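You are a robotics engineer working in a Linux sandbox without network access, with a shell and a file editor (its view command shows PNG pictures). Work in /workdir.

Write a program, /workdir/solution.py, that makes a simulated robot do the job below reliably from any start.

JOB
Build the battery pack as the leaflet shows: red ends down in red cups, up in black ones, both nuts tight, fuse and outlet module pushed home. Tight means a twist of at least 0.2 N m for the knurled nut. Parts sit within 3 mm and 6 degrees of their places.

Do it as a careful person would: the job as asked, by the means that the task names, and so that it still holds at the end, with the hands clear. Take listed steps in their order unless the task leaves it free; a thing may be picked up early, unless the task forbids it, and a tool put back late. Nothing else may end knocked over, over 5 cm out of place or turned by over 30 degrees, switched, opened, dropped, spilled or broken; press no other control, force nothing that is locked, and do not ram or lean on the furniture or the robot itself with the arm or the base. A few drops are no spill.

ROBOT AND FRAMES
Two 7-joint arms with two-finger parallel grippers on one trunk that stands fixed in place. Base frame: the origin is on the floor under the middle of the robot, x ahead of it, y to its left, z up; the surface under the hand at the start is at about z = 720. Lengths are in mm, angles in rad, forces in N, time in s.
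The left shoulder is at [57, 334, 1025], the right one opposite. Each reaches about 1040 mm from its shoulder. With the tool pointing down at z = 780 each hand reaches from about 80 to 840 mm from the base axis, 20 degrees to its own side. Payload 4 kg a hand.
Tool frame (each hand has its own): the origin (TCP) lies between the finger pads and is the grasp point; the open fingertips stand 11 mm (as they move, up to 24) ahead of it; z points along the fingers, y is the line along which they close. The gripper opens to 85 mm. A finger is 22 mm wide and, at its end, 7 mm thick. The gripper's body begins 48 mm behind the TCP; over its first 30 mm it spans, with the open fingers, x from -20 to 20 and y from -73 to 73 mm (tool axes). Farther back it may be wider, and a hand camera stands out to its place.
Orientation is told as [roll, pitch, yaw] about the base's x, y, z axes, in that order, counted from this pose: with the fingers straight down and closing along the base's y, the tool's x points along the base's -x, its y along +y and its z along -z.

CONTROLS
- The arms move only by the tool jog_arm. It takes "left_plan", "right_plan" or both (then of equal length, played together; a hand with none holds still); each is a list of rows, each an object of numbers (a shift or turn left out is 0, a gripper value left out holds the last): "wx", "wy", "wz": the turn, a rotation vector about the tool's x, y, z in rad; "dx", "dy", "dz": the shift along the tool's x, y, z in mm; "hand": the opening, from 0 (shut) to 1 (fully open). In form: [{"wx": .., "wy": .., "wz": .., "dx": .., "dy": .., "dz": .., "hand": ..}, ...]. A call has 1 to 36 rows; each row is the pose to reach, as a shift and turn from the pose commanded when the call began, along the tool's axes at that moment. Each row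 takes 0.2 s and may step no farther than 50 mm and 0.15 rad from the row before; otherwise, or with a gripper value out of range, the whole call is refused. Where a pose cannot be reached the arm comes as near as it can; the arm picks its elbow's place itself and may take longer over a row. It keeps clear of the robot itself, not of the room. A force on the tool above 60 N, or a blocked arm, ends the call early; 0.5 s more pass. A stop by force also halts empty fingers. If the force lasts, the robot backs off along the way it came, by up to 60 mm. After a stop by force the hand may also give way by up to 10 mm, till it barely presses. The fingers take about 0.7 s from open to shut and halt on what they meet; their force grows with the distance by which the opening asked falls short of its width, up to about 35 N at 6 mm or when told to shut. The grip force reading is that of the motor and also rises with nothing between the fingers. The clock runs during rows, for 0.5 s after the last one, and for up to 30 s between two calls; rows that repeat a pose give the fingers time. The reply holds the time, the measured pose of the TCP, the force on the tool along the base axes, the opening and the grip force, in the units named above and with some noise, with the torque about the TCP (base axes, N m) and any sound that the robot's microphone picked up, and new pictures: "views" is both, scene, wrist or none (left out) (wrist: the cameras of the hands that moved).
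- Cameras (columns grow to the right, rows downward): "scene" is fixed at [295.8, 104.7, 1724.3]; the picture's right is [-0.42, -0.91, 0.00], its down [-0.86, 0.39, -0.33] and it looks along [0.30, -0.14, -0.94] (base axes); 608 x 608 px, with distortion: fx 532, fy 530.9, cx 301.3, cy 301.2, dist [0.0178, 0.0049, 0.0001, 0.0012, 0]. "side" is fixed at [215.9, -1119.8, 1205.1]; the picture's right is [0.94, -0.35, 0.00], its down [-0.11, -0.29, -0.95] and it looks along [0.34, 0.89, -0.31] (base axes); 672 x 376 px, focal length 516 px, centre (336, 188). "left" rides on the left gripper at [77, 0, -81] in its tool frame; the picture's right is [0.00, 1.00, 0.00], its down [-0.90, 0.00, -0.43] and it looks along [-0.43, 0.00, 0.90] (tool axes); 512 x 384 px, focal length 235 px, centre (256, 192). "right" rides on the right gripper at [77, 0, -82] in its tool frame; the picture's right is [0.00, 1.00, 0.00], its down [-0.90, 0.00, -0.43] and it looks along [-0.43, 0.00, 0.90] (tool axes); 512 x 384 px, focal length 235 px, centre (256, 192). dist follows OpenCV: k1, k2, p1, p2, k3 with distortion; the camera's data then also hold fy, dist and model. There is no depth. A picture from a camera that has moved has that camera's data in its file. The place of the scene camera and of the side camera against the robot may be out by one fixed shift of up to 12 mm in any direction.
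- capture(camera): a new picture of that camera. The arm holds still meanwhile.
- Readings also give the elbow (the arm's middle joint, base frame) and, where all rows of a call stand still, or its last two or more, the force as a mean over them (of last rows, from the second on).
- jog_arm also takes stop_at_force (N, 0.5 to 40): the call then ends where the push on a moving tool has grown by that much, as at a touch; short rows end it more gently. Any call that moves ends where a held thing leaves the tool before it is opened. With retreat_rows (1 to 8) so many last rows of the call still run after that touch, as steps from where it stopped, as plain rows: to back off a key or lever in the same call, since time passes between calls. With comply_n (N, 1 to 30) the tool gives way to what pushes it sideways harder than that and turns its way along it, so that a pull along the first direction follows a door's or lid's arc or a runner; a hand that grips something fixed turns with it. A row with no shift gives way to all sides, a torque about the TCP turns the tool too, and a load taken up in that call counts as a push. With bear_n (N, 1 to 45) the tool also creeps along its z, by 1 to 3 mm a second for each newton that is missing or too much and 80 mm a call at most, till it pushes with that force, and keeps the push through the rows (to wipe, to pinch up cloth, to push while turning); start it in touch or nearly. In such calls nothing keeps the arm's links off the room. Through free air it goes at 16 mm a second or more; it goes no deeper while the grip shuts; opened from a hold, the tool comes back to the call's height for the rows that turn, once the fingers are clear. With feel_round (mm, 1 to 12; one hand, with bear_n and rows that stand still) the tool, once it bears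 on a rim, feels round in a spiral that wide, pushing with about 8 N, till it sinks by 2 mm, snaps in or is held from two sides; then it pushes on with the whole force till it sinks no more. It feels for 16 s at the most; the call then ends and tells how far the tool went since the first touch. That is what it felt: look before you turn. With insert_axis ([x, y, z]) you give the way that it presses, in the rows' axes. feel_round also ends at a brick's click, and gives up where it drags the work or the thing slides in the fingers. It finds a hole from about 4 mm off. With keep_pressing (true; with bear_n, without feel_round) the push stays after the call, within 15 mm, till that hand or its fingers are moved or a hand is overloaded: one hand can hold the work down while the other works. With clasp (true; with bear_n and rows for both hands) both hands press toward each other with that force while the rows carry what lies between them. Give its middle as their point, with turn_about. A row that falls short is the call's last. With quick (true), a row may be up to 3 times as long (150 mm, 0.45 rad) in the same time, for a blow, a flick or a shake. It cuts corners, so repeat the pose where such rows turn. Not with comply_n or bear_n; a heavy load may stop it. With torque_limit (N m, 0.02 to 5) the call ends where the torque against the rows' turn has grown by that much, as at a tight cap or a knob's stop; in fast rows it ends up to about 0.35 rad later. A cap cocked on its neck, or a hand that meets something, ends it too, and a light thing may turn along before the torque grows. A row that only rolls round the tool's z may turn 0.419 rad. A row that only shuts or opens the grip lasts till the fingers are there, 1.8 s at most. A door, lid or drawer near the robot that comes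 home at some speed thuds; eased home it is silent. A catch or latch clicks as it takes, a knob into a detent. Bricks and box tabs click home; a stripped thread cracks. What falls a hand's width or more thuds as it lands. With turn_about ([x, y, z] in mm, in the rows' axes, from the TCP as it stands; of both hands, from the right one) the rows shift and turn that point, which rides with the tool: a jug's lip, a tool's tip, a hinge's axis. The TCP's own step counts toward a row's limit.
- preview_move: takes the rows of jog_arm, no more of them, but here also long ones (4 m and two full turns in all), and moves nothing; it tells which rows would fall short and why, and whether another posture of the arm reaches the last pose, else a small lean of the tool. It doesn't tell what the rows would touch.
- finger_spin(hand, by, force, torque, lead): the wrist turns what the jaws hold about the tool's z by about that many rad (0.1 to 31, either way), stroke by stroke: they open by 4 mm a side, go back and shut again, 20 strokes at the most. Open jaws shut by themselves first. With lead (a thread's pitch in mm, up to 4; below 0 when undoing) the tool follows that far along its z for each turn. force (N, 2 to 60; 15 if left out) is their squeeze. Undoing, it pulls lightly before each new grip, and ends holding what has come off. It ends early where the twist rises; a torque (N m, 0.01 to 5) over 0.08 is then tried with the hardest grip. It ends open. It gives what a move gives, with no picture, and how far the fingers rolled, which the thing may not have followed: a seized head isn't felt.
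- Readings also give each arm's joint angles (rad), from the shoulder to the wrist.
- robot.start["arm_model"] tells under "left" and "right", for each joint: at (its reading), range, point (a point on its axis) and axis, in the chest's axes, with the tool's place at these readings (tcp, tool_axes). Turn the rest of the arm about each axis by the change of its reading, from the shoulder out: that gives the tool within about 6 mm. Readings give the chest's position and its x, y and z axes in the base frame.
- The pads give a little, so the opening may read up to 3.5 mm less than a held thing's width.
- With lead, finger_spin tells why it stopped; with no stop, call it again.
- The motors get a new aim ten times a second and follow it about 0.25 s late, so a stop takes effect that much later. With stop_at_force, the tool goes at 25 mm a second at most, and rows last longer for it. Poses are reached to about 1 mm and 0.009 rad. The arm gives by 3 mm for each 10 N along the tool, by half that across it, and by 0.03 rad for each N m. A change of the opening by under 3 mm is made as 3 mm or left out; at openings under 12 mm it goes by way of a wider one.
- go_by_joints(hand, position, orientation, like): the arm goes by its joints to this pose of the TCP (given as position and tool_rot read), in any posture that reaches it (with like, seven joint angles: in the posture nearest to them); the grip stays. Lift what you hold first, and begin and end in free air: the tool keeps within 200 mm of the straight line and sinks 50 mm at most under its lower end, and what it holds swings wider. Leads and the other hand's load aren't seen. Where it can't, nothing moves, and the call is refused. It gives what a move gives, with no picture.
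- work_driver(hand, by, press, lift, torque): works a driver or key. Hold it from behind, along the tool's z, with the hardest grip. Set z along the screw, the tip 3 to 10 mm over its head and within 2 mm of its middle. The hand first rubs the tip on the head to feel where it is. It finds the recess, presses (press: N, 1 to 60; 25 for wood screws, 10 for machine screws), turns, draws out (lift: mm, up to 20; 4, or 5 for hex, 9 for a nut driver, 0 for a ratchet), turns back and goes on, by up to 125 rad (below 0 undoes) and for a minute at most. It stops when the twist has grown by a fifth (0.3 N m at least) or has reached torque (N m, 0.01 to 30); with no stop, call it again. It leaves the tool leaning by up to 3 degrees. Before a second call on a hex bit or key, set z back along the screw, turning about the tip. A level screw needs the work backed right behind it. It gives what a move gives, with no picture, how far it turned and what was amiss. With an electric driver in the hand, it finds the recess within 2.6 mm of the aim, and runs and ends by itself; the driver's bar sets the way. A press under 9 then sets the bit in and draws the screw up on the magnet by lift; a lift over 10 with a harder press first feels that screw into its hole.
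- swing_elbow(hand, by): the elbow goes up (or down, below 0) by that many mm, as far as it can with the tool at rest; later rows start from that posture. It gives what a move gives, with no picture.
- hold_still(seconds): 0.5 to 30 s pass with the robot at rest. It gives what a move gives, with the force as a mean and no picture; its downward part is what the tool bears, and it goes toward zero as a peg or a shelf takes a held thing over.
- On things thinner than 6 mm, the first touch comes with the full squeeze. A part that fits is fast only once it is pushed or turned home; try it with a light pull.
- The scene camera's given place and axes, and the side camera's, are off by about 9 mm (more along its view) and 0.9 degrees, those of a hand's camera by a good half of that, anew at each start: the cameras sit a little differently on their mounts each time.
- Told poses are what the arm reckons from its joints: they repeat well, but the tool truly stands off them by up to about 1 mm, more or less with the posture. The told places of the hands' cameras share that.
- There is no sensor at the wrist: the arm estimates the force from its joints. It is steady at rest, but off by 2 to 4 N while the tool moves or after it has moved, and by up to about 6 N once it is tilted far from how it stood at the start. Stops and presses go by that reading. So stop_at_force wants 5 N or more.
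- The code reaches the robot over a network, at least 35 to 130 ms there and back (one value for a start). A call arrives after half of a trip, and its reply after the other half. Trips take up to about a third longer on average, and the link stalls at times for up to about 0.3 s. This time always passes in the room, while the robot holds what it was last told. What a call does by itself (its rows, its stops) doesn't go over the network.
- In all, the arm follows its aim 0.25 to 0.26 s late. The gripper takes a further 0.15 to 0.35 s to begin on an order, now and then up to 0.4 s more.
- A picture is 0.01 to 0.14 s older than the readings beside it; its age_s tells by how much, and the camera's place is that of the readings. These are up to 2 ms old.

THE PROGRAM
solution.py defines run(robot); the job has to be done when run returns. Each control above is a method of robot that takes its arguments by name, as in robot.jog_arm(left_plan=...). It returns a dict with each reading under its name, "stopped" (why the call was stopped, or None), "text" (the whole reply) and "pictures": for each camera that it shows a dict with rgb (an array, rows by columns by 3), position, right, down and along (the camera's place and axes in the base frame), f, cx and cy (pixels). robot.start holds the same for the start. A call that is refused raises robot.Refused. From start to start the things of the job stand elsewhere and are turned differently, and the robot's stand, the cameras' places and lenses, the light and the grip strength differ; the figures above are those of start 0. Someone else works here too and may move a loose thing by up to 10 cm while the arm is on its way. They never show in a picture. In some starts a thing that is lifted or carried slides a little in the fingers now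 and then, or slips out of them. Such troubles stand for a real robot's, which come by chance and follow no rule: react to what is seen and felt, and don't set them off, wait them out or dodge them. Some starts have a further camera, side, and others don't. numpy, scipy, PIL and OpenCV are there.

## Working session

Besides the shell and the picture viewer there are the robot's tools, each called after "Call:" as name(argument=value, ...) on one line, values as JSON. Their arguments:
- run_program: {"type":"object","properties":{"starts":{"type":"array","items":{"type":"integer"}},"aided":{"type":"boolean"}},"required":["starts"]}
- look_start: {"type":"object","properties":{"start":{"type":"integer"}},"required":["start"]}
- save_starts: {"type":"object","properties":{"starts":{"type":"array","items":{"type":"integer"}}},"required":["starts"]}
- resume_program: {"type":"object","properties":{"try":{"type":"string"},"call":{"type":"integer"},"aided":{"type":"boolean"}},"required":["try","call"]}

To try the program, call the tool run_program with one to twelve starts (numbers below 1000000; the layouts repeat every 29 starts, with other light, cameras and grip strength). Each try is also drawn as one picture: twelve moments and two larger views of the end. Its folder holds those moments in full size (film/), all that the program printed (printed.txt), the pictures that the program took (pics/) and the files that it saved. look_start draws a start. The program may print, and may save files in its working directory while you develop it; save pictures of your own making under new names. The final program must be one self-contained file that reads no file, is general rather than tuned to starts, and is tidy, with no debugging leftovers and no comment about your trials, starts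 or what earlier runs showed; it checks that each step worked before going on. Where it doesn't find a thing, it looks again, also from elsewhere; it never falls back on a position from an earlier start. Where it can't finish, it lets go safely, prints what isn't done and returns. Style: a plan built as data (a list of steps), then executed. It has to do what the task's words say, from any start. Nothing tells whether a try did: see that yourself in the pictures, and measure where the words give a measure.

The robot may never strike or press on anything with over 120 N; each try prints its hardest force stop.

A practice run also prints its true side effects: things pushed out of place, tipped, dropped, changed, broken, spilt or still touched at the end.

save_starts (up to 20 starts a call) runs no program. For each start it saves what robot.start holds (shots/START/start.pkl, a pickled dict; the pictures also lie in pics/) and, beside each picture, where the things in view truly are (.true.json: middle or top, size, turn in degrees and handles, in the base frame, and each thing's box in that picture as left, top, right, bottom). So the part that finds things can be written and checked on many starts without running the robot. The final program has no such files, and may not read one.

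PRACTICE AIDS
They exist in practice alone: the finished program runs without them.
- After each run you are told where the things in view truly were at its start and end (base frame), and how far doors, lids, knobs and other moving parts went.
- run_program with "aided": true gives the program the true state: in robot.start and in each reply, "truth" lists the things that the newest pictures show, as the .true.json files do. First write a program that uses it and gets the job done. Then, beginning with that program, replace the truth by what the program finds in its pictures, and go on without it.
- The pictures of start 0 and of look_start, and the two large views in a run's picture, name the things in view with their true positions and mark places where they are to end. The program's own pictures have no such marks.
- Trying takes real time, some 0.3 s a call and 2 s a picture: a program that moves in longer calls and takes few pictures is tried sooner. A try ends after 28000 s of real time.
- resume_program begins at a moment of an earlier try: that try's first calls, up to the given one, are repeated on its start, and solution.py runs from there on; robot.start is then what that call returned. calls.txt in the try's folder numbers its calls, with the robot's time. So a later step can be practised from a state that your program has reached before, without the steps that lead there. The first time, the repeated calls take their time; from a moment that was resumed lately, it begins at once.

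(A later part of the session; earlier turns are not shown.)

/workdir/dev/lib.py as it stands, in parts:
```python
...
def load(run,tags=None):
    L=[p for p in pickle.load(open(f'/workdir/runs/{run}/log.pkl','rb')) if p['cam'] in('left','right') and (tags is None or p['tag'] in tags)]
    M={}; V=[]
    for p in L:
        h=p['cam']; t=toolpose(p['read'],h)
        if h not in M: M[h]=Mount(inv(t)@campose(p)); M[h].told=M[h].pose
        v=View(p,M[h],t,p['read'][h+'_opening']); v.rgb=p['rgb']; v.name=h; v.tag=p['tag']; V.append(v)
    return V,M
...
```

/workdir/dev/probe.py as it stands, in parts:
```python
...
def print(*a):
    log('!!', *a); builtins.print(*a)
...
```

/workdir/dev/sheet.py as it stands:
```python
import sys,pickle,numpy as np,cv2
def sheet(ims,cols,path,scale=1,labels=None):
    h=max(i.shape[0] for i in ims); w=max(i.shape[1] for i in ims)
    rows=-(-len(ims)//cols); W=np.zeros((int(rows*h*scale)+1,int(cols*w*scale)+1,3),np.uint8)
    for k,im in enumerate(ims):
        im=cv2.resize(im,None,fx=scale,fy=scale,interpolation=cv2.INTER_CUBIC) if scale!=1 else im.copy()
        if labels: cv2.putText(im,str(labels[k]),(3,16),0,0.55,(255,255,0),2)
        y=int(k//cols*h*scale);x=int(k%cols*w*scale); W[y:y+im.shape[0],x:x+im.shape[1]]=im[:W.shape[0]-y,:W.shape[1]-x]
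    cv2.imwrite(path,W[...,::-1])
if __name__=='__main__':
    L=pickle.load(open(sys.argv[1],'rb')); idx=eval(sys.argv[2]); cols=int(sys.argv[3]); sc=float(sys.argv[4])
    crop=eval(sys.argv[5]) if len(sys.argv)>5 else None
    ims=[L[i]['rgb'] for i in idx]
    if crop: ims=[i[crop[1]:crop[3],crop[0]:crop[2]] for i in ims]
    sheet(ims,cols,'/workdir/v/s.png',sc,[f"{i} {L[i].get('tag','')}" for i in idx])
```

```bash
cd /workdir; cat src/70_work.py src/90_plan.py
```

```text
# ---------------------------------------------------------------------------
# The work: looking, fetching, passing, seating, and checking each of them.
# ---------------------------------------------------------------------------

# Stations of a hand camera: x and distance from the middle of the point that it looks at, heading and tilt.
# The second sweep is made only where the first one leaves something unfound; after trouble they are staggered.
SWEEPS = (
    ((620, 330, 180, 0), (660, 110, 225, -5), (740, 110, -25, 25), (760, 340, 0, 25), (570, 250, 0, 20), (690, 190, -90, 0)),
    ((700, 480, -90, 0), (620, 80, -90, 0), (850, 140, -20, 35), (830, 420, 15, 35), (590, 470, 30, 15), (560, 100, -30, 10)),
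)
STATION_ORDER = ((0, 1), (1, 0), (2, 3), (3, 2), (4, 5), (5, 4))
STAGGERS = (0, 35, -35)
UNSEEN_TABLE = [box(680, 0, 420, 1400, TABLE_HEIGHT, 850), box(980, 0, 160, 1400, TABLE_HEIGHT, 1020)]
TOUCH, PUSH = 7.0, 22.0
GIVE = 0.8
SEEN = 0.25
SEATED, PLUGGED, PLUG_GRIP = 4.0, 5.5, 11.5
THREAD, PITCH, TWIST, TIGHT = 5.5, 1.0, 0.33, 0.26
NUT_GRIP, NUT_OPENING = 3.5, 38
MOST_MOVES, MOST_TROUBLES, MOST_CHECKS, MOST_SPINS = 40, 9, 3, 7
AIMS = (0.5, 0.5, 0.6, 0.8, np.inf)


class Builder:
    """Carries out the steps of the plan."""

    def __init__(self, robot):
        self.body, self.scene = Body(robot), Scene()
        self.fitted, self.done, self.troubles, self.failures = {}, set(), 0, []
        self.stale, self.doubtful = True, False

    def relief(self, *but):
        return Relief(self.scene.solids(*but) or UNSEEN_TABLE)

    def seat(self, step):
        return self.scene.one(step.host).pose @ step.offset

    # -- Looking --

    def sweep(self, stations):
        """Views of the whole mat from both hands."""
        middle, views = (self.scene.mat.middle[1] if self.scene.mat else -50) + STAGGERS[self.troubles % 3], []
        for pair in STATION_ORDER:
            goals = {}
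            for arm, station in zip(self.body.arms, pair):
                x, y, heading, tilt = stations[station]
                point = np.array([x, middle + arm.side * y, TABLE_HEIGHT + MAT_THICKNESS])
                goals[arm] = arm.looking_at(point, 330, facing(arm.side * heading, tilt)), FULL_OPENING
            self.body.travel(goals, self.relief())
            for arm in self.body.arms:
                views.append(self.body.look(arm))
                views[-1].cover_hand(arm.load.solids if arm.load else ())
        return views

    def take_stock(self):
        views, held = [], [arm.load for arm in self.body.arms if arm.load]
        for stations in SWEEPS:
            views += self.sweep(stations)
            self.scene.take_in(views, held)
            if not self.scene.missing(PARTS, held):
                break
        if not self.scene.pack:
            raise Trouble("the base was not found")
        self.stale = False

    def glance(self, arm, things):
        """One picture, which sets right the poses of the hand, its load and some things."""
        view, hiding = self.body.look(arm), []
        view.error.pose = np.eye(4) if things else arm.error
        if arm.load:
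            (score, arm.load.pose), (slid_score, _) = self.scene.fit_load([view], arm.load)
            if slid_score > score + 0.1 + 0.12 * arm.checks or score < SEEN and not arm.checks:
                raise Trouble(f"the {arm.load.shape.name} may have slid in the fingers")
            hiding = moved(view.hand, arm.load.solids)
        if things:
            if self.scene.follow(view, things, hiding) < SEEN:
                self.stale = True
                raise Trouble(f"the {things[0].shape.name} is not where it was")
            arm.error = view.error.pose
        return view

    def examine(self, arm):
        """Shows a load to the other hand's camera, to learn how it lies in the fingers."""
        other, load = self.body.other(arm), arm.load
        arm.error = other.error = np.eye(4)
        shown, attitude = shift(620, arm.side * 20, 960) @ facing(arm.side * 30, 0), facing(arm.side * 75, 72)
        eye = apply(shown, load.middle) - apply(attitude, other.told_mount[:3, 3] + (170 + load.shape.radius / 2) * (Z - X / 8))
        self.body.travel({arm: (shown, None), other: (pose(eye) @ attitude, FULL_OPENING)}, self.relief())
        (score, place), slid = self.scene.fit_load([self.body.look(arm), self.body.look(other)], load)
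        if slid[0] > score + 0.04:
            score, place = slid
        load.pose = load.gripped = place
        arm.checks += 1
        if score < SEEN or arm.checks > MOST_CHECKS:
            self.shed(arm)

    # -- Handling --

    def take_hold(self, arm, thing, place, width):
        """Shuts a hand on a part that is at a place."""
        self.body.grip(arm, 0)
        if not width - 5 < arm.opening < width + 2.5:
            self.body.grip(arm, max(width, arm.opening) + 8)
            raise Trouble(f"the fingers did not shut on the {thing.shape.name}")
        thing.pose = thing.gripped = squared(thing.shape, inv(arm.tool) @ place, width)
        arm.load, arm.width, arm.checks = thing, width, 0

    def let_go(self, arm, place):
        """Opens a hand as far as there is room, leaves its part at a place, and rises."""
        thing, arm.load = arm.load, None
        self.body.grip(arm, arm.width + self.relief().slack(arm.tool, arm.width, 14))
        thing.pose, thing.askew = place, False
        self.scene.things.append(thing)
        self.body.rise(arm, 6, 20, 42)
        return thing

    def sink(self, arm, level, force=TOUCH):
        """Goes straight down till the hand pushes with a force, or would at a level. Returns its height over that."""
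        depths, whole = [0.0], arm.target[2, 3] - level + force * GIVE
        while depths[-1] < whole:
            depths.append(min(depths[-1] + (5 if 6 < depths[-1] < whole - 22 and force == TOUCH else 2), whole))
        self.body.play({arm: [shift(z=-depth) @ arm.target for depth in depths[1:] or depths]}, stop_at_force=force)
        height = arm.tool[2, 3] - level
        if gap(arm.aim, arm.told)[0] > 3:
            self.body.play({arm: [shift(z=-1) @ arm.tool]})
        return height

    def shed(self, arm):
        """Puts down a load on a free spot by touch, however it lies in the fingers."""
        shape, attitude = arm.load.shape, aligning(arm.target[:3, 2], -Z) @ pose(axes=arm.target[:3, :3])
        lowest = pose(free_spots(self.body, self.scene, shape)[0] + fingertip(arm.opening) * Z) @ attitude
        self.body.travel({arm: (arm.within_reach(shift(z=2 * shape.radius) @ lowest), None)}, self.relief())
        self.sink(arm, lowest[2, 3])
        arm.load, self.stale = None, True
        self.body.grip(arm, min(arm.opening + 14, FULL_OPENING))

    def creep(self, arm, path):
        """Goes through row poses as far as nothing is in the way. Returns whether the hand got within 2 mm of the end."""
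        reply = self.body.play({arm: [arm.within_reach(tool) for tool in path]}, stop_at_force=10)
        return not reply["stopped"] or arm.tool[2, 3] < path[-1][2, 3] + 2

    def approach(self, move, opening):
        """Looks at a move's thing from just over it. Returns the way down to it, or None if it lies otherwise than thought."""
        arm, thing, planned = move.arm, move.thing, move.thing.pose
        rise = self.relief().excess(move.tool[None], arm.bulk(opening), 12)[0] + 18
        self.body.travel({arm: (shift(z=rise) @ move.tool, opening)}, self.relief())
        view = self.glance(arm, [thing])
        if not self.troubles and next(self.scene.gone(view), None):
            raise Trouble("something has been moved")
        if self.scene.turn_round(view, thing):
            return None
        if thing.shape.fold == ROUND:
            thing.pose = pose(thing.pose[:3, 3]) @ aligning(planned[:3, 2], thing.pose[:3, 2]) @ pose(axes=planned[:3, :3])
        tool = thing.pose @ inv(planned) @ move.tool
        return stretch(arm.target, shift(z=rise - 6) @ tool, 10) + [shift(z=z) @ tool for z in (*np.arange(rise - 14, 6, -8), 3, 0)]

    def fetch(self, move, step):
        arm, thing = move.arm, move.thing
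        path = self.approach(move, min(move.width + self.relief(thing).slack(move.tool, move.width, 20), FULL_OPENING))
        if path:
            if not self.creep(arm, path):
                raise Trouble(f"the fingers met something on the way to the {thing.shape.name}")
            self.take_hold(arm, thing, thing.pose, move.width)
            self.scene.things.remove(thing)

    def push(self, move, step):
        arm, path = move.arm, self.approach(move, 40)
        if path:
            self.body.grip(arm, 0)
            self.stale = True
            self.failures.append((arm, move.tool))
            if self.creep(arm, path):
                self.body.glide(arm, move.taking @ arm.target, 3, stop_at_force=14)
                self.body.glide(arm, pose(-2 * unit(move.taking[:3, 3])) @ arm.target)
            self.body.rise(arm, 6, 20, 42)

    def hand_over(self, move, step):
        giver, taker, planned = move.arm, self.body.other(move.arm), move.arm.load.pose
        opening, taker.error = min(move.width + 16, FULL_OPENING), np.eye(4)
        self.body.travel({giver: (move.tool, None), taker: (move.tool @ move.taking @ shift(z=-STANDOFF), opening)}, self.relief())
        self.glance(giver, [])
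        offered, views = Thing(step.shape, giver.tool @ giver.load.pose), [self.body.look(taker)]
        goal = offered.pose @ inv(planned) @ move.taking
        self.body.glide(taker, goal @ shift(z=-24))
        try:
            if self.body.glide(taker, goal, 8, stop_at_force=10)["stopped"]:
                raise Trouble("the hands did not meet well")
            views.append(self.body.look(taker))
            fingers = Solids(moved(giver.tool, gripper(giver.opening)))
            traces = [Trace(view, offered, fingers) for view in views]
            adjust(traces, [Freedom([offered], pose(offered.middle), OFFERED)], [3, 2, 1.5])
            self.take_hold(taker, giver.load, offered.pose, move.width)
        except Trouble:
            self.body.glide(taker, goal @ shift(z=-STANDOFF))
            raise
        giver.load = None
        self.body.grip(giver, min(giver.width + 12, FULL_OPENING))
        self.body.glide(giver, giver.target @ shift(z=-STANDOFF))

    def park(self, move, step):
        arm, planned = move.arm, move.arm.load.pose
        self.body.travel({arm: (shift(z=16) @ move.tool, None)}, self.relief())
        self.glance(arm, [])
        tool = move.tool @ planned @ inv(arm.load.pose)
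        self.body.glide(arm, shift(z=6) @ tool)
        if self.sink(arm, tool[2, 3]) > SEATED:
            self.stale = True
            raise Trouble("something is in the way on the mat")
        self.glance(arm, [self.let_go(arm, move.tool @ planned)])

    def deliver(self, move, step):
        arm = move.arm
        twin = inv(self.seat(step)) @ move.tool @ arm.load.pose

        def over(height):
            return shift(z=height) @ self.seat(step) @ twin @ inv(arm.load.pose)

        def lower(path):
            if not self.creep(arm, path):
                self.stale = True
                raise Trouble(f"something is in the way of the {step.shape.name}")

        low, foot = step.entry + 3, apply(self.seat(step), step.shape.hull)[:, 2].min()
        high = max(self.relief().excess(move.tool[None], arm.bulk(arm.opening), 16)[0] + 14, low + 8, CRUISE + 10 - foot)
        covering = step.shape in LARGE_PARTS
        self.body.travel({arm: (shift(-70 * covering) @ over(high), None)}, self.relief())
        self.glance(arm, self.scene.pack)
        lower(stretch(arm.target, over(high), 25) + stretch(over(high), over(low + 3), 5) + [over(low)])
        for near_enough in AIMS:
            self.glance(arm, [] if covering else self.scene.pack)
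            arm.aim = arm.told
            if self.miss(arm, over(0)) < near_enough:
                break
            self.body.play({arm: stretch(arm.target, over(low + 3), 20) + [over(low + 1.5), over(low)]})
        step.insert(self, arm, step, over(0)[2, 3])
        self.adopt(self.let_go(arm, self.seat(step)), step)
        self.confirm(arm, step)

    @staticmethod
    def miss(arm, tool):
        """How far, sideways, the underside of the load is from where it would be at a tool pose."""
        hull = apply(arm.load.pose, arm.load.shape.hull)
        now, then = apply(arm.tool, hull), apply(tool, hull)
        return norm((now - then)[then[:, 2] < then[:, 2].min() + 1, :2], axis=1).max()

    def in_seat(self, thing, step):
        """Whether a thing is in a step's seat, or farther down its thread than that."""
        seat = self.seat(step)
        place = shift(z=np.clip(apply(seat, thing.shape.middle)[2] - thing.middle[2], 0, THREAD)) @ thing.pose
        return any(np.less(gap(place, twin), (2.5, 7)).all() for twin in seat @ step.shape.twins)

    def adopt(self, thing, step):
        self.scene.join(thing, self.scene.one(step.host).seat @ step.offset)
        self.fitted[step.name] = thing

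    def confirm(self, arm, step):
        """Looks whether a step's part is in its seat; if not, it counts as loose again."""
        if self.scene.bears_out(self.glance(arm, self.scene.pack), self.fitted[step.name], True) is False:
            self.scene.pack.remove(self.fitted.pop(step.name))
            raise Trouble(f"the {step.shape.name} is not seen in its place")

    # -- Ways to bring a part home; `level` is the height of the hand when the part is there --

    def feel_round(self, arm, level):
        """Feels for the hole with a part that bears on a rim, and lowers it. Returns its height over its seat."""
        self.body.play({arm: [arm.target]}, bear_n=8, feel_round=3, insert_axis=(-arm.tool[2, :3]).tolist())
        return self.sink(arm, level)

    def slide_home(self, arm, step, level):
        if self.sink(arm, level) > SEATED and self.feel_round(arm, level) > SEATED:
            raise Trouble(f"the {step.shape.name} does not go down")

    def set_on_thread(self, arm, step, level):
        height = self.sink(arm, level)
        if height < -SEATED:
            arm.load.pose = arm.load.gripped = arm.load.pose @ about(NUT.middle, UPSIDE_DOWN)
            raise Trouble("the nut does not take the thread this way up")
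        if height > SEATED:
            self.slide_home(arm, step, level)

    def plug_in(self, arm, step, level):
        if self.sink(arm, level) < PLUG_GRIP and self.sink(arm, level, PUSH) < PLUGGED:
            return
        if self.feel_round(arm, level) > PLUG_GRIP or self.sink(arm, level, PUSH) > PLUGGED:
            raise Trouble(f"the {step.shape.name} does not go in")

    # -- Ways to make a part fast once it is in --

    def hover(self, step, height, opening):
        """Brings the hand that reaches it best over a step's part, pointing at a spot on that part's axis.

        Returns the arm, and its pose with the fingertips at that spot.
        """
        def pointing(attitude):
            tips = apply(self.fitted[step.name].pose, height * Z)
            return pose(tips, attitude[:3, :3]) @ shift(z=-fingertip(opening))

        options = []
        for arm, heading in itertools.product(self.body.arms, range(0, 360, 30)):
            tool = pointing(arm.within_reach(shift(z=3) @ pointing(facing(heading, 0))))
            cost = arm.strain(tool) + angle(tool[:3, 2], -Z) / 2 + gap(arm.tool, tool)[0] / 1000
            options.append((cost + self.relief().crowding(shift(z=3)[None] @ tool, opening)[0].clip(0, 9), arm, tool))
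        _, arm, tool = min(options, key=lambda option: option[0])
        self.body.travel({arm: (shift(z=24) @ tool, opening)}, self.relief())
        self.glance(arm, self.scene.pack)
        self.body.play({arm: [arm.within_reach(shift(z=z) @ pointing(tool)) for z in (20, 16, 13)]})
        return arm, pointing(tool)

    def press_home(self, step):
        arm, tool = self.hover(step, step.shape.high[2], 0)
        self.sink(arm, tool[2, 3])
        height = self.sink(arm, tool[2, 3], PUSH + 8)
        self.body.rise(arm, 6, 20, 42)
        self.confirm(arm, step)
        if height > SEATED:
            raise Trouble(f"the {step.shape.name} stands proud")

    def gauge(self, arm, nut):
        """Looks how high on its rod a nut is, and returns its height over the board."""
        self.scene.sound(self.glance(arm, self.scene.pack), nut, BOARD_TOP + np.arange(-1, THREAD + 3, 0.25))
        return nut.seat[2, 3] - BOARD_TOP

    def tighten(self, step):
        nut = self.fitted[step.name]
        arm, tool = self.hover(step, NUT_GRIP, NUT_OPENING)
        tool = shift(z=BOARD_TOP - nut.seat[2, 3] + min(self.gauge(arm, nut), THREAD)) @ tool
        self.body.play({arm: [shift(z=z) @ tool for z in (9, 5, 2, 0)]}, stop_at_force=10)
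        for _ in range(MOST_SPINS):
            why = self.body.work(arm, "finger_spin", by=31, force=15, torque=TWIST, lead=PITCH)["stopped"] or ""
            if why:
                break
            upright = aligning(arm.tool[:3, 2], tool[:3, 2]) @ pose(axes=arm.tool[:3, :3])
            self.body.glide(arm, shift(*tool[:2, 3], arm.tool[2, 3]) @ upright)
        self.body.rise(arm, 5, 14)
        height = self.gauge(arm, nut)
        self.body.rise(arm, 28)
        self.confirm(arm, step)
        slipping = re.search(r"at about ([\d.]+) N m", why)
        if height > 2.5 or not (float(slipping[1]) >= TIGHT if slipping else "torque" in why):
            raise Trouble("the nut is not tight")

    # -- One step --

    def advance(self, step):
        """Makes the next move toward the end of a step."""
        if self.doubtful and self.body.holder:
            self.examine(self.body.holder)
        self.doubtful = False
        if self.stale:
            self.take_stock()
        if step.name in self.fitted:
            if step.secure:
                step.secure(self, step)
            self.done.add(step.name)
            return
        things = [thing for thing in self.scene.loose if thing.shape is step.shape]
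        for thing in things:
            if self.in_seat(thing, step):
                return self.adopt(thing, step)
        if not things and not self.body.holder:
            raise Trouble(f"no {step.shape.name} was found")
        move = Router(self.body, self.scene, step, self.seat(step), self.failures).next_move(things)
        if move is NO_MOVE:
            if self.body.holder:
                self.shed(self.body.holder)
            raise Trouble(f"no way was found to fit the {step.shape.name}")
        try:
            getattr(self, move.kind)(move, step)
        except Trouble:
            self.failures.append((move.arm, move.taking if move.kind == "hand_over" else move.tool))
            if move.thing in self.scene.loose and self.troubles:
                self.scene.things.remove(move.thing)
            raise

    def recover(self):
        """After trouble the hands rise; a part that is still held is to be examined, else all is looked over anew."""
        for arm in self.body.arms:
            with contextlib.suppress(Trouble):
                if arm.tool[2, 3] < 930:
                    self.body.rise(arm, 8, 25, 50)
        self.doubtful, self.stale = True, self.stale or not self.body.holder

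    def carry_out(self, step):
        """Returns whether the step got done."""
        self.troubles, self.failures = 0, []
        for _ in range(MOST_MOVES):
            try:
                self.advance(step)
            except Trouble as trouble:
                print(f"{step.name}: {trouble}")
                self.troubles += 1
                self.recover()
            if step.name in self.done or self.troubles == MOST_TROUBLES:
                break
        return step.name in self.done

    def stand_clear(self):
        """Puts down what is still held, and takes the hands away from the work."""
        for arm in self.body.arms:
            with contextlib.suppress(Trouble):
                if arm.load:
                    self.shed(arm)
        with contextlib.suppress(Trouble):
            self.body.travel({arm: (arm.rest, None) for arm in self.body.arms}, self.relief())


# ---------------------------------------------------------------------------
# The plan, in the leaflet's order. A step has its part, the thing and the pose
# in which that has its seat, the way down from first touch to seat, how it is
# put in, how it is made fast afterwards, and how far the hand may lean.
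# ---------------------------------------------------------------------------

Step = namedtuple("Step", "name shape host offset entry insert secure most_lean", defaults=(Builder.slide_home, None, 90))

PLAN = [
    *(Step(f"cell {i + 1}, red end up", CELL, BASE, shift(x, y, 9.7), 12.8)
      for i, (x, y, colour) in enumerate(CUPS) if colour == "black"),
    *(Step(f"cell {i + 1}, red end down", CELL, BASE, shift(x, y, 74.7) @ UPSIDE_DOWN, 12.8)
      for i, (x, y, colour) in enumerate(CUPS) if colour == "red"),
    *(Step(f"sleeve {i + 1}", SLEEVE, BASE, shift(0, y, 9.7), ROD_TOP - 9.7) for i, y in enumerate(RODS)),
    Step("holder", HOLDER, BASE, shift(0, 0, 64.7), ROD_TOP - 64.7),
    Step("red link", RED_LINK, HOLDER, shift(0, 40.5, 10), 14),
    Step("black link", BLACK_LINK, HOLDER, shift(0, -40.5, 10), 14),
    Step("blue link", BLUE_LINK, HOLDER, shift(0, 0, 10), 14),
    Step("board", BOARD, BASE, shift(0, 0, 84.7), ROD_TOP - 84.7),
    *(Step(f"nut {i + 1}", NUT, BASE, shift(0, y, BOARD_TOP + THREAD), ROD_TOP - BOARD_TOP - THREAD,
           Builder.set_on_thread, Builder.tighten, most_lean=7)
      for i, y in enumerate(RODS)),
    Step("fuse", FUSE, BOARD, pose(FUSE_SOCKET), 16.5, Builder.plug_in, Builder.press_home),
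    Step("outlet module", OUTLET, BOARD, pose(OUTLET_SOCKET), 9.7, Builder.plug_in, Builder.press_home),
]


def run(robot):
    builder = Builder(robot)
    for index, step in enumerate(PLAN):
        if not builder.carry_out(step):
            print("Not done:", "; ".join(step.name for step in PLAN[index:]))
            break
    builder.stand_clear()
```

```bash
cd /workdir; cat dev/t33.py; cat dev/t38.py; cat dev/st.py; cat dev/probe.py; cat dev/x8.py; cat dev/mock.py; ls runs
```

```text
from t30 import *
def check(s,S):
    T=truth(s%29); bad=[]
    for t in T:
        d=min(norm(th.middle[:2]-t['centre'][:2]) for th in S.things)
        if d>4 and not any(w in t['name'] for w in ('mat','leaflet','stand')): bad.append((t['name'],np.round(t['centre']).tolist(),round(d)))
    return bad
def run_of(s):
    import os
    for r in sorted(glob.glob('/workdir/runs/*_start%d'%s))[::-1]:
        if os.path.exists(r+'/views.pkl') and r.split('/')[-1][:3] not in ('011','012','014') and int(r.split('/')[-1][:3])>=13: return r.split('/')[-1]
if __name__=='__main__':
  for s in eval(sys.argv[1]):
    V=views_of(run_of(s),range(1,13)) if s>=0 else load('006_start%d'%(-s%100))[0]; t=time.process_time(); S=Scene(); L=abs(s)%100%29 if s<0 else s%29
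    S.take_in(V,[])
    t=time.process_time()-t
    sc={}
    for th in S.things: a=agreement(traces_of(th,V,Solids(S.solids(th)),4)); sc.setdefault(th.shape.name,[]).append((merit(a),*a))
    print(s,'cpu %.0f'%t,[x.name for x in S.missing(PARTS)],check(L,S),' '.join('%s %.2f'%(k[:4],min(v)[0])+('(%.2f,%.2f)'%min(v)[1:] if min(v)[0]<.56 else '') for k,v in sorted(sc.items())),flush=True)
    if not S.missing(PARTS): pickle.dump((S.mat.pose,S.fixtures,[(t.shape.name,t.pose,t.askew) for t in S.things]),open('S%d.pkl'%L,'wb'))
from t30 import *
run,k0=sys.argv[1],int(sys.argv[2]); n=int(sys.argv[3]) if len(sys.argv)>3 else 12
V=views_of(run,range(k0,k0+n)); S=scene_of(V[0].state)
S0=Scene(); S0.take_in(views_of(run,range(1,13)),[]); S.first_views,S.first_solids,S.fixtures=S0.first_views,S0.first_solids,S0.fixtures
S.fixtures=[f._replace(colour='wood') if abs(f.half[2]-3.75)<.01 else f for f in S.fixtures]
for v in V: v.cover_hand()
import lib
_fit=lib.fit
def fit(thing,views,others,flat):
    p=thing.middle; z=thing.pose[:3,2]; m=_fit(thing,views,others,flat)
    if thing.shape.name in sys.argv[4:] and m>.5: print('fit',thing.shape.name,flat,p.round(),z.round(2),'->',thing.middle.round(1),thing.pose[:3,2].round(2),'%.2f'%m, 'vol %.2f'%VOL[0].rate(thing.shape,thing.middle[None],thing.pose[None,:3,:3])[0] if VOL else '','all %.2f'%merit(agreement(traces_of(thing,views,others,12))),len(traces_of(thing,views,others,12)))
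    return m
lib.fit=fit
VOL=[]
_v=Scene.volume
def vv(*a):
    VOL[:]=[_v(*a)]; return VOL[0]
Scene.volume=vv
for cls,name in ((Volume,'__init__'),(Volume,'guesses'),(Volume,'tumbled'),(Scene,'detect'),(Scene,'review')):
    def w(old,name):
        def f(*a,**k):
            t=time.process_time(); r=old(*a,**k); print('  ',name,'%.1fs'%(time.process_time()-t)); return r
        return f
    setattr(cls,name,w(getattr(cls,name),name))
t=time.process_time(); S.take_in(V,[]); print('cpu %.0f'%(time.process_time()-t),[s.name for s in S.missing(PARTS)],[(t.shape.name,t.middle.round(),t.pose[:3,2].round(2)) for t in S.loose])
from t30 import *
class R0: pass
def builder_at(run,n=None,pick=None):
    r=R0(); r.Refused=ValueError; r.start=items(f'/workdir/runs/{run}/start.pkl')[0]; b=Builder(r)
    sts=[s for s in items(f'/workdir/runs/{run}/states.pkl') if s]
    d=[s for s in sts if (s['n']==n if pick is None else pick(s))][-1 if pick is None else 0]
    b.scene=S=scene_of(d); b.fitted={k:S.things[i] for k,i in d['fitted'].items()}; b.stale=False; b.done=set(d['done'])
    for a,e in zip(b.body.arms,d['arms']):
        a.mount.pose,a.aim,a.error,a.width,a.told,a.opening=e['mount'],e['aim'],e['error'],e['width'],e['told'],e['opening']
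        if e['load']: a.load=Thing(SH[e['load'][0]],e['load'][1]); a.load.gripped=e['load'][3]
    return b
def plan_view(S,things=(),tools=(),centre=None,half=130,scale=3):
    R=Relief(S.solids()); c=np.array(centre if centre is not None else things[0].middle[:2]); xs=np.arange(-half,half,1/scale)
    P=np.dstack(np.meshgrid(c[0]-xs,c[1]-xs,indexing='ij')); h=R.heights(P,0)
    im=cv2.applyColorMap(np.uint8(np.clip((h-715)*2.2,0,255)),cv2.COLORMAP_TURBO)
    def px(p): return np.int32(((c-p[:,:2])+half)*scale)[:,::-1]
    for t in things: cv2.polylines(im,[cv2.convexHull(px(apply(t.pose,t.shape.hull)))],True,(255,255,255),1)
    for T,w in tools:
        for s in moved(T,pads(w)): cv2.polylines(im,[cv2.convexHull(px(solid_hull(s,100)))],True,(0,0,255),1)
    return im


# ===== development probe =====
import pickle, time, os, traceback, builtins, base64, zlib
np.set_printoptions(precision=2, suppress=True, linewidth=220)
LOG = open('log.txt', 'w')
def log(*a):
    LOG.write(' '.join(map(str, a)) + '\n'); LOG.flush()
def print(*a):
    log('!!', *a); builtins.print(*a)
SH = {s.name: s for s in PARTS}
P = dict(n=0, clock=0, pic=None, k=0, b=None)
def tw(T):
    v = untwist(T); return np.r_[v[:3], np.degrees(v[3:])].round(2)
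def dump_state(b):
    S = b.scene
    if not S.mat: return None
    th = lambda t: (t.shape.name, t.pose, t.askew, t.gripped, t.seat)
    return dict(n=P['n'], mat=S.mat.pose, fixtures=[tuple(f) for f in S.fixtures], things=[th(t) for t in S.things],
                pack=[S.things.index(t) for t in S.pack], fitted={k: S.things.index(t) for k, t in b.fitted.items() if t in S.things}, stale=b.stale, done=set(b.done),
                arms=[dict(mount=a.mount.pose, gain=a.mount.gain, aim=a.aim, told=a.told, error=a.error, load=th(a.load) if a.load else None, width=a.width, opening=a.opening) for a in b.body.arms])
def restore(b, d, told=False):
    S = b.scene
    def th(e):
        t = Thing(SH[e[0]], e[1]); t.askew, t.gripped, t.seat = e[2:]; return t
    S.mat = Thing(MAT, d['mat']); S.fixtures = [Solid(*f) for f in d['fixtures']]; S.things = [th(e) for e in d['things']]
    S.pack = [S.things[i] for i in d['pack']]; b.fitted = {k: S.things[i] for k, i in d['fitted'].items()}; b.stale = d['stale']; b.done = set(d['done']); P['n'] = d['n']
    for a, e in zip(b.body.arms, d['arms']):
        a.mount.gain = e['gain']; a.mount.pose, a.aim, a.error, a.width = e['mount'], e['aim'], e['error'], e['width']; a.load = th(e['load']) if e['load'] else None
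        if told: a.told, a.opening = e['told'], e['opening']
def wrap(cls, name):
    def deco(f):
        old = getattr(cls, name)
        setattr(cls, name, lambda *a, **k: f(old, *a, **k))
    return deco
def save(name, obj):
    with open(name, 'ab') as f: pickle.dump(obj, f)
@wrap(Body, 'call')
def _(old, self, control, **k):
    before = {a: a.told for a in self.arms}; P['n'] += 1
    try: r = old(self, control, **k)
    except Trouble as e: log('   #%d' % P['n'], control, 'REFUSED', e); raise
    if control == 'capture':
        P['pic'] = r['pictures'][k['camera']]; return r
    if control == 'preview_move':
        if 'fall short' in r['text']: log('   preview', r['text'][:300])
        return r
    P['clock'] = r['clock']
    opts = {x: (np.round(y, 2).tolist() if not isinstance(y, (str, bool)) else y) for x, y in k.items() if not x.endswith('_plan')}
    out = '   #%d t%.1f %s %s' % (P['n'], r['clock'], control[:11], opts or '')
    for a in self.arms:
        rows = k.get(a.name + '_plan')
        if rows or k.get('hand') == a.name:
            err = ''
            if rows:
                w = a.aim @ twist([rows[-1].get(x, 0) for x in ('dx', 'dy', 'dz', 'wx', 'wy', 'wz')])
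                err = 'r%d e%s/%.2f' % (len(rows), (a.told[:3, 3] - w[:3, 3]).round(1), gap(w, a.told)[1])
            out += ' %s %s %s F%s o%.1f' % (a.name[0].upper(), a.told[:3, 3].round(1), err, np.array(r[a.name + '_force']), a.opening)
            if k.get('quick') or control != 'jog_arm': out += ' q7 %.1f E%s' % (a.joints[6], np.round(r[a.name + '_elbow']).astype(int))
    log(out)
    extra = {x: r[x] for x in r if not x.startswith(('left', 'right', 'chest', 'stopped')) and x not in ('text', 'clock', 'pictures')}
    if extra or (r['stopped'] and 'as was asked' not in r['stopped']) or 'reach' in r['text']:
        log('      >', (r['stopped'] or '').split(';')[0][:150], extra, 'REACH' if 'reach' in r['text'] else '') if control != 'swing_elbow' or r['stopped'] else 0
    elif r['stopped']: log('      > touch')
    return r
@wrap(Body, 'look')
def _(old, self, arm):
    v = old(self, arm); v.rgb = P['pic']['rgb']; P['k'] += 1; v.k = P['k']; P['view'] = v
    pic = dict(P['pic']); pic['rgb'] = cv2.imencode('.png', v.rgb)[1]
    save('views.pkl', dict(k=v.k, n=P['n'], arm=arm.name, pic=pic, tool=v.tool, opening=v.opening, state=dump_state(P['b'])))
    return v
def overlay(view, traces, label):
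    im = cv2.resize(view.rgb, None, fx=2, fy=2, interpolation=cv2.INTER_CUBIC)
    for t in traces:
        for q in (t.laid()[1] + .5) * 2 - .5:
            x, y = int(round(q[0])), int(round(q[1]))
            if 0 < x < 1024 and 0 < y < 768: im[y, x] = (0, 255, 255) if t.carried_along else (255, 0, 255)
    cv2.putText(im, label, (5, 22), 0, 0.7, (255, 255, 0), 2)
    cv2.imwrite('g%03d.jpg' % view.k, im[..., ::-1], [1, 92])
@wrap(Scene, 'follow')
def _(old, self, view, things, *a, **k):
    p = things[0].pose; m = old(self, view, things, *a, **k)
    log('   v%d follow %s merit %.2f moved %s %.2f err %s' % (view.k, things[0].shape.name, m, (things[0].pose[:3, 3] - p[:3, 3]).round(2), gap(p, things[0].pose)[1], tw(view.error.pose)[:3])); return m
@wrap(Scene, 'fit_load')
def _(old, self, views, load):
    g = load.gripped; near, far = old(self, views, load); f = shift(z=fingertip(views[0].opening) - 8); off = lambda p: tw(inv(f) @ p @ inv(g) @ f)[[0, 1, 2, 4]]
    log('   v%d %s %s merit %.2f off %s' % (views[0].k, 'EXAM' if views[1:] else 'load', load.shape.name, near[0], off(near[1])), 'far %.2f %s' % (far[0], off(far[1])) if far[0] > near[0] + .03 or views[1:] else '')
    if views[1:]:
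        t = Thing(load.shape, views[0].hand @ (far if far[0] > near[0] + .04 else near)[1])
        for v in views: overlay(v, [Trace(v, t, Solids(moved(views[0].hand, gripper(views[0].opening)[:11])))], '%d exam' % v.k)
    return near, far
@wrap(Builder, 'glance')
def _(old, self, arm, things, *a, **k):
    try: return old(self, arm, things, *a, **k)
    finally:
        v = P['view']; hid = moved(v.hand @ arm.load.pose, arm.load.shape.solids) if arm.load else []
        tr = [Trace(v, t, Solids(self.scene.solids(t) + hid)) for t in things] + ([Trace(v, arm.load, Solids(self.scene.solids()), True)] if arm.load else [])
        overlay(v, [t for t in tr if len(t.rows)], '%d %s' % (v.k, P.get('step', '')))
@wrap(Router, 'next_move')
def _(old, self, *a):
    t = time.process_time(); m = old(self, *a)
    if m.kind: log(' MOVE', m.kind, m.arm.name, 'cost %.1f' % m.cost, m.tool[:3, 3].round(1), 'z', m.tool[:3, 2], 'y', m.tool[:3, 1], m.width, '%.1fs' % (time.process_time() - t))
    return m
@wrap(Builder, 'advance')
def _(old, self, step):
    if P.get('step') != step.name: log('STEP', step.name, 't%.0f' % P['clock'], 'call', P['n'])
    P['step'] = step.name; save('states.pkl', dump_state(self)); return old(self, step)
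@wrap(Builder, 'take_stock')
def _(old, self):
    old(self); S = self.scene
    log('STOCK missing', [s.name for s in S.missing(PARTS, [a.load for a in self.body.arms if a.load])], ' '.join('%s%s%s' % (t.shape.name[:4], t.middle.round().astype(int), '' if t.pose[2, 2] > .99 else '/%.0f' % angle(t.pose[:3, 2], Z)) for t in S.loose))
    if P.get('hook'): P.pop('hook')(self)
@wrap(Builder, '__init__')
def _(old, self, robot):
    if RESUME:
        start0, state = pickle.loads(zlib.decompress(base64.b64decode(RESUME)))
        class R0: start = start0
        old(self, R0); self.body.robot = robot
        restore(self, state, True)
        if 'left_position' in robot.start:
            for a in self.body.arms: a.read(robot.start)
    else:
        old(self, robot)
        st = dict(robot.start); st['pictures'] = {c: {x: y for x, y in p.items() if x != 'rgb'} for c, p in st['pictures'].items()}; P['start'] = st
    save('start.pkl', P.get('start') or start0)
    P['b'] = self
_run = run
def run(robot):
    global PLAN
    s = PRINTS.get(tuple(robot.start.get('left_position', ())) + tuple(robot.start.get('right_position', ())))
    log('start', s, os.path.exists('/workdir/src'))
    try: experiment(s, robot)
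    except Exception: log(traceback.format_exc()); builtins.print(traceback.format_exc()[-900:])
    log('END t%.0f calls %d' % (P['clock'], P['n'])); builtins.print('END t%.0f calls %d' % (P['clock'], P['n']))
def only(*names):
    PLAN[:] = [st for st in PLAN if any(st.name.startswith(n) for n in names)]
def experiment(s, robot): _run(robot)
RESUME = None
_miss = Builder.miss
def miss(arm, tool):
    m = _miss(arm, tool); log('   miss %.2f' % m, tw(inv(pose(tool[:3, 3])) @ arm.tool @ inv(tool) @ pose(tool[:3, 3]))); return m
Builder.miss = staticmethod(miss)
@wrap(Builder, 'sink')
def _(old, self, arm, level, *a):
    p = arm.tool; h = old(self, arm, level, *a); log('   sink h %.1f drift %s' % (h, (arm.tool - p)[:2, 3].round(1))); return h
@wrap(Scene, 'bears_out')
def _(old, self, view, thing, exactly):
    r = old(self, view, thing, exactly)
    if r is False or thing in self.pack:
        t = Trace(view, thing, Solids(self.solids(thing))); log('   v%d bears %s %s share %.2f' % (view.k, thing.shape.name, r, t.share), t.agreement() if len(t.rows) else '', thing.middle.round())
    return r
@wrap(Builder, 'take_hold')
def _(old, self, arm, thing, place, width):
    if arm is not None and self.body.other(arm).load: log('   offered moved', (place[:3, 3] - (self.body.other(arm).tool @ thing.pose)[:3, 3]).round(2))
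    return old(self, arm, thing, place, width)
@wrap(Builder, 'gauge')
def _(old, self, arm, nut):
    h = old(self, arm, nut); log('   GAUGE %.2f' % h, 'base', tw(self.scene.pack[0].pose)); return h
# stress test: let go of parts on the way, at random
import random
MOST_TROUBLES = 6
RNG = random.Random(); ST = dict(drop=False, seen=set())
@wrap(Body, 'play')
def _(old, self, paths, openings=None, **k):
    h = self.holder
    if ST['drop'] and ST.get('kind') == 'seat' and h in paths and k.get('quick') and len(paths[h]) > 3:
        n = len(paths[h]); i = n - 1 if RNG.random() < .4 else RNG.randint(n // 3, n - 1)
        openings = dict(openings or {}); ST['drop'] = False
        paths = {a: list(p) + [p[-1]] * 3 for a, p in paths.items()}
        openings = {a: list(openings.get(a, [None] * n)) + [None] * 3 for a in paths}
        i = max(i - 1, 0); openings[h][i:] = [min(h.width + 25, 85)] * (n + 3 - i)
        log('DROP', h.load.shape.name, 'row', i, 'of', n, paths[h][min(i + 2, n)][:3, 3].round())
        h.load = None; old(self, paths, openings, **k)
        raise Trouble('test drop')
    return old(self, paths, openings, **k)
@wrap(Builder, 'deliver')
def _(old, self, move, step):
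    if step.shape in (RED_LINK, BLUE_LINK, HOLDER, BOARD) and step.name not in ST['seen'] and UNDER:
        ST['seen'].add(step.name); a = move.arm; o = self.body.other(a)
        try:
            self.body.travel({a: (shift(600, a.side * 50, 960) @ facing(-a.side * 70, 70), None), o: (shift(600, -a.side * 110, 900) @ facing(a.side * 90, 85), 85)}, self.relief())
            v = self.body.look(o); cv2.imwrite('under_%s.jpg' % step.shape.name.split()[0], v.rgb[..., ::-1])
        except Trouble as e: log('under', e)
    ST['kind'] = 'seat'
    try: return old(self, move, step)
    finally: ST['kind'] = None
UNDER = True
@wrap(Builder, 'carry_out')
def _(old, self, step):
    ST['drop'] = RNG.random() < (.4 if step.shape is CELL else .75)
    r = old(self, step)
    log('RESULT', step.name, r, 'troubles', self.troubles)
    if not r and step.shape not in LARGE_PARTS:
        ST['fails'] = ST.get('fails', 0) + 1
        return ST['fails'] < 2
    return r
from lib import *
SH={s.name:s for s in PARTS}
def scene_of(s):
    S=Scene(); V,M=load('006_start%d'%s); S.take_in(V); return S
import os
def cached(s):
    f='S%d.pkl'%s
    if not os.path.exists(f):
        S=scene_of(s); pickle.dump((S.mat.pose,S.fixtures,[(t.shape.name,t.pose,t.askew) for t in S.things]),open(f,'wb'))
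    m,fx,th=pickle.load(open(f,'rb')); S=Scene(); S.mat=Thing(MAT,m); S.fixtures=fx
    for n,p,a in th: t=Thing(SH[n],p); t.askew=a; S.things.append(t)
    S.pack=[S.one(BASE)]; return S
class R: pass
def mock(s,S,verbose=False,only=None):
    r=R(); r.start=pickle.load(open(f'/workdir/shots/{s}/start.pkl','rb')); body=Body(r); out=[]; tt=0; n=0
    for step in PLAN:
        if only and not any(o in step.name for o in only):
            t=next(t for t in S.things if t.shape is step.shape and t not in S.pack); t.pose=S.one(step.host).pose@step.offset; S.pack.append(t); continue
        seq=''
        for k in range(8):
            seat=S.one(step.host).pose@step.offset
            t0=time.time(); mv=Router(body,S,step,seat,[]).next_move([t for t in S.things if t.shape is step.shape and t not in S.pack]); dt=time.time()-t0; tt+=dt; n+=1
            if mv is NO_MOVE: seq+=' FAIL'; break
            a=mv.arm; tilt=angle(mv.tool[:3,2],-Z)
            seq+=' %s%s'%(a.name[0].upper(),{'fetch':'f','pass':'>','park':'p','seat':'s'}[mv.kind])+('%.0f'%tilt if tilt>1 and mv.kind!='pass' else '')+('(%.1f)'%mv.cost if k==0 else '')+('[%.0fs]'%dt if dt>4 else '')
            if verbose: print(step.name,mv.kind,a.name,mv.tool[:3,3].round(),mv.tool[:3,2],mv.width,'%.2f %.1fs'%(mv.cost,dt))
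            if mv.kind=='fetch': t=mv.thing; S.things.remove(t); t.pose=squared(t.shape,inv(mv.tool)@t.pose,mv.width); a.load=t; a.width=mv.width
            elif mv.kind=='pass': b=body.other(a); t=a.load; a.load=None; t.pose=inv(mv.taking)@t.pose; b.load=t; b.width=mv.width
            else:
                t=a.load; a.load=None; t.pose=mv.tool@t.pose; S.things.append(t)
                if mv.kind=='seat': S.pack.append(t); t.pose=seat; break
        if 'FAIL' in seq or k==7:
            t=next((a.load for a in body.arms if a.load),None) or next(t for t in S.things if t.shape is step.shape and t not in S.pack)
            seq+=' at %s'%t.pose[:3].round(2).tolist()
            for a in body.arms: a.load=None
            t.pose=seat; S.pack.append(t)
            if t not in S.things: S.things.append(t)
        out.append(step.name[:6]+':'+seq)
    print(s,'base y %.0f'%S.one(BASE).middle[1],'moves',n,'time %.0f'%tt,' | '.join(out),flush=True)
if __name__=='__main__':
    for s in eval(sys.argv[1]): mock(s,cached(s),'v' in sys.argv,[a for a in sys.argv[2:] if a!='v'])
003_start0
004_start1
004_start10
004_start21
004_start6
005_start1
005_start2
005_start21
006_start0
006_start1
006_start13
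006_start14
006_start16
006_start17
006_start2
006_start21
006_start3
006_start4
006_start8
006_start9
007_start0
008_start0
008_start13
008_start3
008_start4
009_start0
009_start13
009_start3
009_start4
010_start0
010_start13
010_start3
010_start4
011_start0
012_start0
013_start1
013_start10
013_start11
013_start12
013_start13
013_start17
013_start2
013_start21
013_start4
013_start5
013_start6
013_start7
014_start0
015_start44
015_start46
015_start47
015_start48
015_start49
015_start50
015_start51
015_start59
015_start60
016_start49
017_start13
018_start52
018_start53
018_start54
018_start55
018_start56
018_start57
```

```bash
cd /workdir; python dev/build.py; cat dev/lib.py | head -30; cd dev; export OMP_NUM_THREADS=1 OPENBLAS_NUM_THREADS=1; (python t33.py 1,2,4,5,6,7,10,11,12,13,52,53 > o1.txt 2>&1 &) ; python t33.py 17,21,44,46,47,48,49,50,51,59,60,54 > o2.txt 2>&1; sleep 20; cat o1.txt o2.txt
```

```text
import sys,pickle,glob,json,time
sys.path.insert(0,'/workdir/dev')
from sheet import sheet
exec(compile(''.join(open(f).read() for f in sorted(glob.glob('/workdir/src/*.py'))),'/workdir/dev/all.py','exec'))
open('/workdir/dev/all.py','w').write(''.join(open(f).read() for f in sorted(glob.glob('/workdir/src/*.py'))))
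np.set_printoptions(precision=2,suppress=True,linewidth=220)
R0=np.diag([-1.,1,-1])
def toolpose(rd,h): return pose(rd[h+'_position'],Rotation.from_euler('xyz',rd[h+'_tool_rot']).as_matrix()@R0)
def campose(p): return pose(p['position'],Rotation.from_matrix(np.c_[p['right'],p['down'],p['along']]).as_matrix())
def load(run,tags=None):
    L=[p for p in pickle.load(open(f'/workdir/runs/{run}/log.pkl','rb')) if p['cam'] in('left','right') and (tags is None or p['tag'] in tags)]
    M={}; V=[]
    for p in L:
        h=p['cam']; t=toolpose(p['read'],h)
        if h not in M: M[h]=Mount(inv(t)@campose(p)); M[h].told=M[h].pose
        v=View(p,M[h],t,p['read'][h+'_opening']); v.rgb=p['rgb']; v.name=h; v.tag=p['tag']; V.append(v)
    return V,M
def truth(s):
    out=[]
    for c in('scene','side','left','right'):
        for t in json.load(open(f'/workdir/shots/{s}/pics/000_{c}.true.json'))['things']:
            if not any(t['centre']==o['centre'] for o in out): out.append(t)
    return out
def draw(view,traces,scale=2,crop=False,mask=False,pad=20):
    im=cv2.resize(view.rgb,None,fx=scale,fy=scale,interpolation=cv2.INTER_CUBIC); U=[]
    if mask: m=cv2.resize(view.free,None,fx=scale,fy=scale,interpolation=cv2.INTER_NEAREST); im[cv2.Canny(m*255,50,100)>0]=(0,255,255)
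    for t in traces:
        if t.view is not view: continue
        u=(t.laid()[1]+.5)*scale-.5; U.append(u)
        for q in u:
1 cpu 37 [] [] base 0.66 blac 0.81 blue 0.90 boar 0.75 cell 0.58 fuse 0.70 hold 0.71 nut 0.78 outl 0.66 red  0.89 slee 0.83
2 cpu 37 [] [] base 0.64 blac 0.81 blue 0.90 boar 0.77 cell 0.62 fuse 0.66 hold 0.69 nut 0.81 outl 0.67 red  0.84 slee 0.73
4 cpu 48 [] [] base 0.66 blac 0.83 blue 0.57 boar 0.75 cell 0.54(0.64,0.73) fuse 0.71 hold 0.73 nut 0.80 outl 0.76 red  0.92 slee 0.74
5 cpu 45 [] [] base 0.65 blac 0.82 blue 0.88 boar 0.76 cell 0.61 fuse 0.62 hold 0.69 nut 0.76 outl 0.85 red  0.87 slee 0.69
6 cpu 39 [] [] base 0.68 blac 0.89 blue 0.90 boar 0.80 cell 0.62 fuse 0.71 hold 0.72 nut 0.84 outl 0.87 red  0.93 slee 0.72
7 cpu 41 [] [] base 0.67 blac 0.80 blue 0.92 boar 0.74 cell 0.65 fuse 0.68 hold 0.73 nut 0.81 outl 0.92 red  0.88 slee 0.85
10 cpu 42 [] [] base 0.63 blac 0.73 blue 0.88 boar 0.69 cell 0.58 fuse 0.60 hold 0.73 nut 0.84 outl 0.80 red  0.85 slee 0.83
11 cpu 37 [] [] base 0.68 blac 0.80 blue 0.90 boar 0.78 cell 0.67 fuse 0.68 hold 0.73 nut 0.87 outl 0.92 red  0.88 slee 0.72
12 cpu 35 [] [] base 0.67 blac 0.78 blue 0.87 boar 0.73 cell 0.57 fuse 0.62 hold 0.70 nut 0.75 outl 0.90 red  0.90 slee 0.79
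13 cpu 37 [] [] base 0.65 blac 0.89 blue 0.87 boar 0.75 cell 0.56 fuse 0.61 hold 0.70 nut 0.83 outl 0.88 red  0.86 slee 0.82
52 cpu 36 [] [] base 0.68 blac 0.89 blue 0.90 boar 0.73 cell 0.69 fuse 0.76 hold 0.76 nut 0.80 outl 0.83 red  0.90 slee 0.85
17 cpu 39 [] [] base 0.64 blac 0.79 blue 0.87 boar 0.69 cell 0.65 fuse 0.72 hold 0.74 nut 0.75 outl 0.87 red  0.86 slee 0.70
21 cpu 41 [] [] base 0.67 blac 0.89 blue 0.87 boar 0.75 cell 0.62 fuse 0.65 hold 0.75 nut 0.75 outl 0.88 red  0.89 slee 0.85
44 cpu 40 [] [] base 0.66 blac 0.76 blue 0.89 boar 0.73 cell 0.62 fuse 0.64 hold 0.73 nut 0.80 outl 0.86 red  0.86 slee 0.85
46 cpu 38 [] [] base 0.63 blac 0.76 blue 0.66 boar 0.71 cell 0.67 fuse 0.68 hold 0.75 nut 0.72 outl 0.85 red  0.84 slee 0.75
47 cpu 35 [] [] base 0.67 blac 0.80 blue 0.86 boar 0.75 cell 0.65 fuse 0.72 hold 0.73 nut 0.77 outl 0.82 red  0.92 slee 0.75
48 cpu 43 [] [] base 0.69 blac 0.84 blue 0.86 boar 0.74 cell 0.63 fuse 0.69 hold 0.74 nut 0.82 outl 0.77 red  0.90 slee 0.84
49 cpu 41 [] [] base 0.67 blac 0.80 blue 0.89 boar 0.78 cell 0.61 fuse 0.62 hold 0.72 nut 0.82 outl 0.80 red  0.87 slee 0.75
50 cpu 40 [] [] base 0.66 blac 0.84 blue 0.85 boar 0.75 cell 0.59 fuse 0.63 hold 0.71 nut 0.69 outl 0.86 red  0.89 slee 0.82
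51 cpu 40 [] [] base 0.68 blac 0.83 blue 0.90 boar 0.76 cell 0.61 fuse 0.72 hold 0.74 nut 0.83 outl 0.88 red  0.92 slee 0.84
59 cpu 35 [] [] base 0.63 blac 0.66 blue 0.79 boar 0.68 cell 0.62 fuse 0.62 hold 0.74 nut 0.70 outl 0.59 red  0.84 slee 0.83
60 cpu 33 [] [] base 0.65 blac 0.85 blue 0.92 boar 0.75 cell 0.59 fuse 0.71 hold 0.66 nut 0.84 outl 0.72 red  0.89 slee 0.78
54 cpu 40 [] [] base 0.67 blac 0.79 blue 0.91 boar 0.76 cell 0.58 fuse 0.64 hold 0.74 nut 0.76 outl 0.90 red  0.92 slee 0.85
```

```bash
cd /workdir/dev; sleep 15; tail -1 o1.txt; cat t46.py; cat t30.py; python - <<'E'
import pickle,glob,numpy as np
from lib import *
for f in sorted(glob.glob('S*.pkl')):
    m,fx,th=pickle.load(open(f,'rb'))
    print(f,[(n,p[:3,2].round(2).tolist(),a) for n,p,a in th if ('link' in n or n=='nut' or n=='board') and p[2,2]<.99])
E
```

```text
53 cpu 68 [] [] base 0.64 blac 0.88 blue 0.91 boar 0.75 cell 0.47(0.56,0.73) fuse 0.66 hold 0.67 nut 0.68 outl 0.82 red  0.89 slee 0.77
from t30 import *
import lib
run=sys.argv[1]; name=sys.argv[2]
_fit=lib.fit
def fit(thing,views,others,flat):
    p=thing.middle; m=_fit(thing,views,others,flat)
    if thing.shape.name==name: print('fit',flat,p.round(),'->',thing.middle.round(1),thing.pose[:3,1].round(2),thing.pose[:3,2].round(2),'%.2f ev %.0f'%(m,thing.evidence))
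    return m
lib.fit=fit
S=Scene(); S.take_in(views_of(run,range(1,13)),[]); t=S.one(SH[name]); print(t.pose.round(2))
from lib import *
import resource
def items(f):
    out=[]
    with open(f,'rb') as h:
        while True:
            try: out.append(pickle.load(h))
            except EOFError: return out
def views_of(run, ks, mounts=None):
    M={}; V=[]
    for e in items((run if run[0]=='/' else '/workdir/runs/'+run)+'/views.pkl'):
        if e['k'] not in ks: continue
        p=dict(e['pic']); p['rgb']=cv2.imdecode(p['rgb'],1); h=e['arm']
        if h not in M:
            M[h]=Mount(inv(e['tool'])@campose(p))
            if e['state']: a=e['state']['arms'][h=='right']; M[h].pose,M[h].gain=a['mount'],a['gain']
        v=View(p,M[h],e['tool'],e['opening']); v.rgb=p['rgb']; v.k=e['k']; v.state=e['state']; V.append(v)
    return V
SH={s.name:s for s in PARTS}
def scene_of(d):
    S=Scene()
    def th(e):
        t = Thing(SH[e[0]], e[1]); t.askew, t.gripped, t.seat = e[2:]; return t
    S.mat = Thing(MAT, d['mat']); S.fixtures = [Solid(*f) for f in d['fixtures']]; S.things = [th(e) for e in d['things']]; S.pack = [S.things[i] for i in d['pack']]; return S
if __name__=='__main__':
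    for s in eval(sys.argv[1]):
        V=views_of('013_start%d'%s,range(1,13)); t=time.process_time(); t1=time.time(); S=Scene(); S.take_in(V,[])
        print(s,'cpu %.0f wall %.0f'%(time.process_time()-t,time.time()-t1),'MB',resource.getrusage(0).ru_maxrss//1024,[x.name for x in S.missing(PARTS)],[(t.shape.name,t.middle.round()) for t in S.things if t.shape in (FUSE,OUTLET)],flush=True)
S0.pkl []
S1.pkl []
S10.pkl []
S11.pkl []
S12.pkl []
S13.pkl []
S14.pkl []
S15.pkl []
S16.pkl []
S17.pkl []
S18.pkl []
S19.pkl []
S2.pkl []
S20.pkl []
S21.pkl [('nut', [-1.0, 0.03, 0.0], False)]
S22.pkl []
S23.pkl []
S24.pkl []
S25.pkl []
S3.pkl []
S4.pkl []
S5.pkl []
S6.pkl []
S7.pkl []
S8.pkl []
S9.pkl []
```

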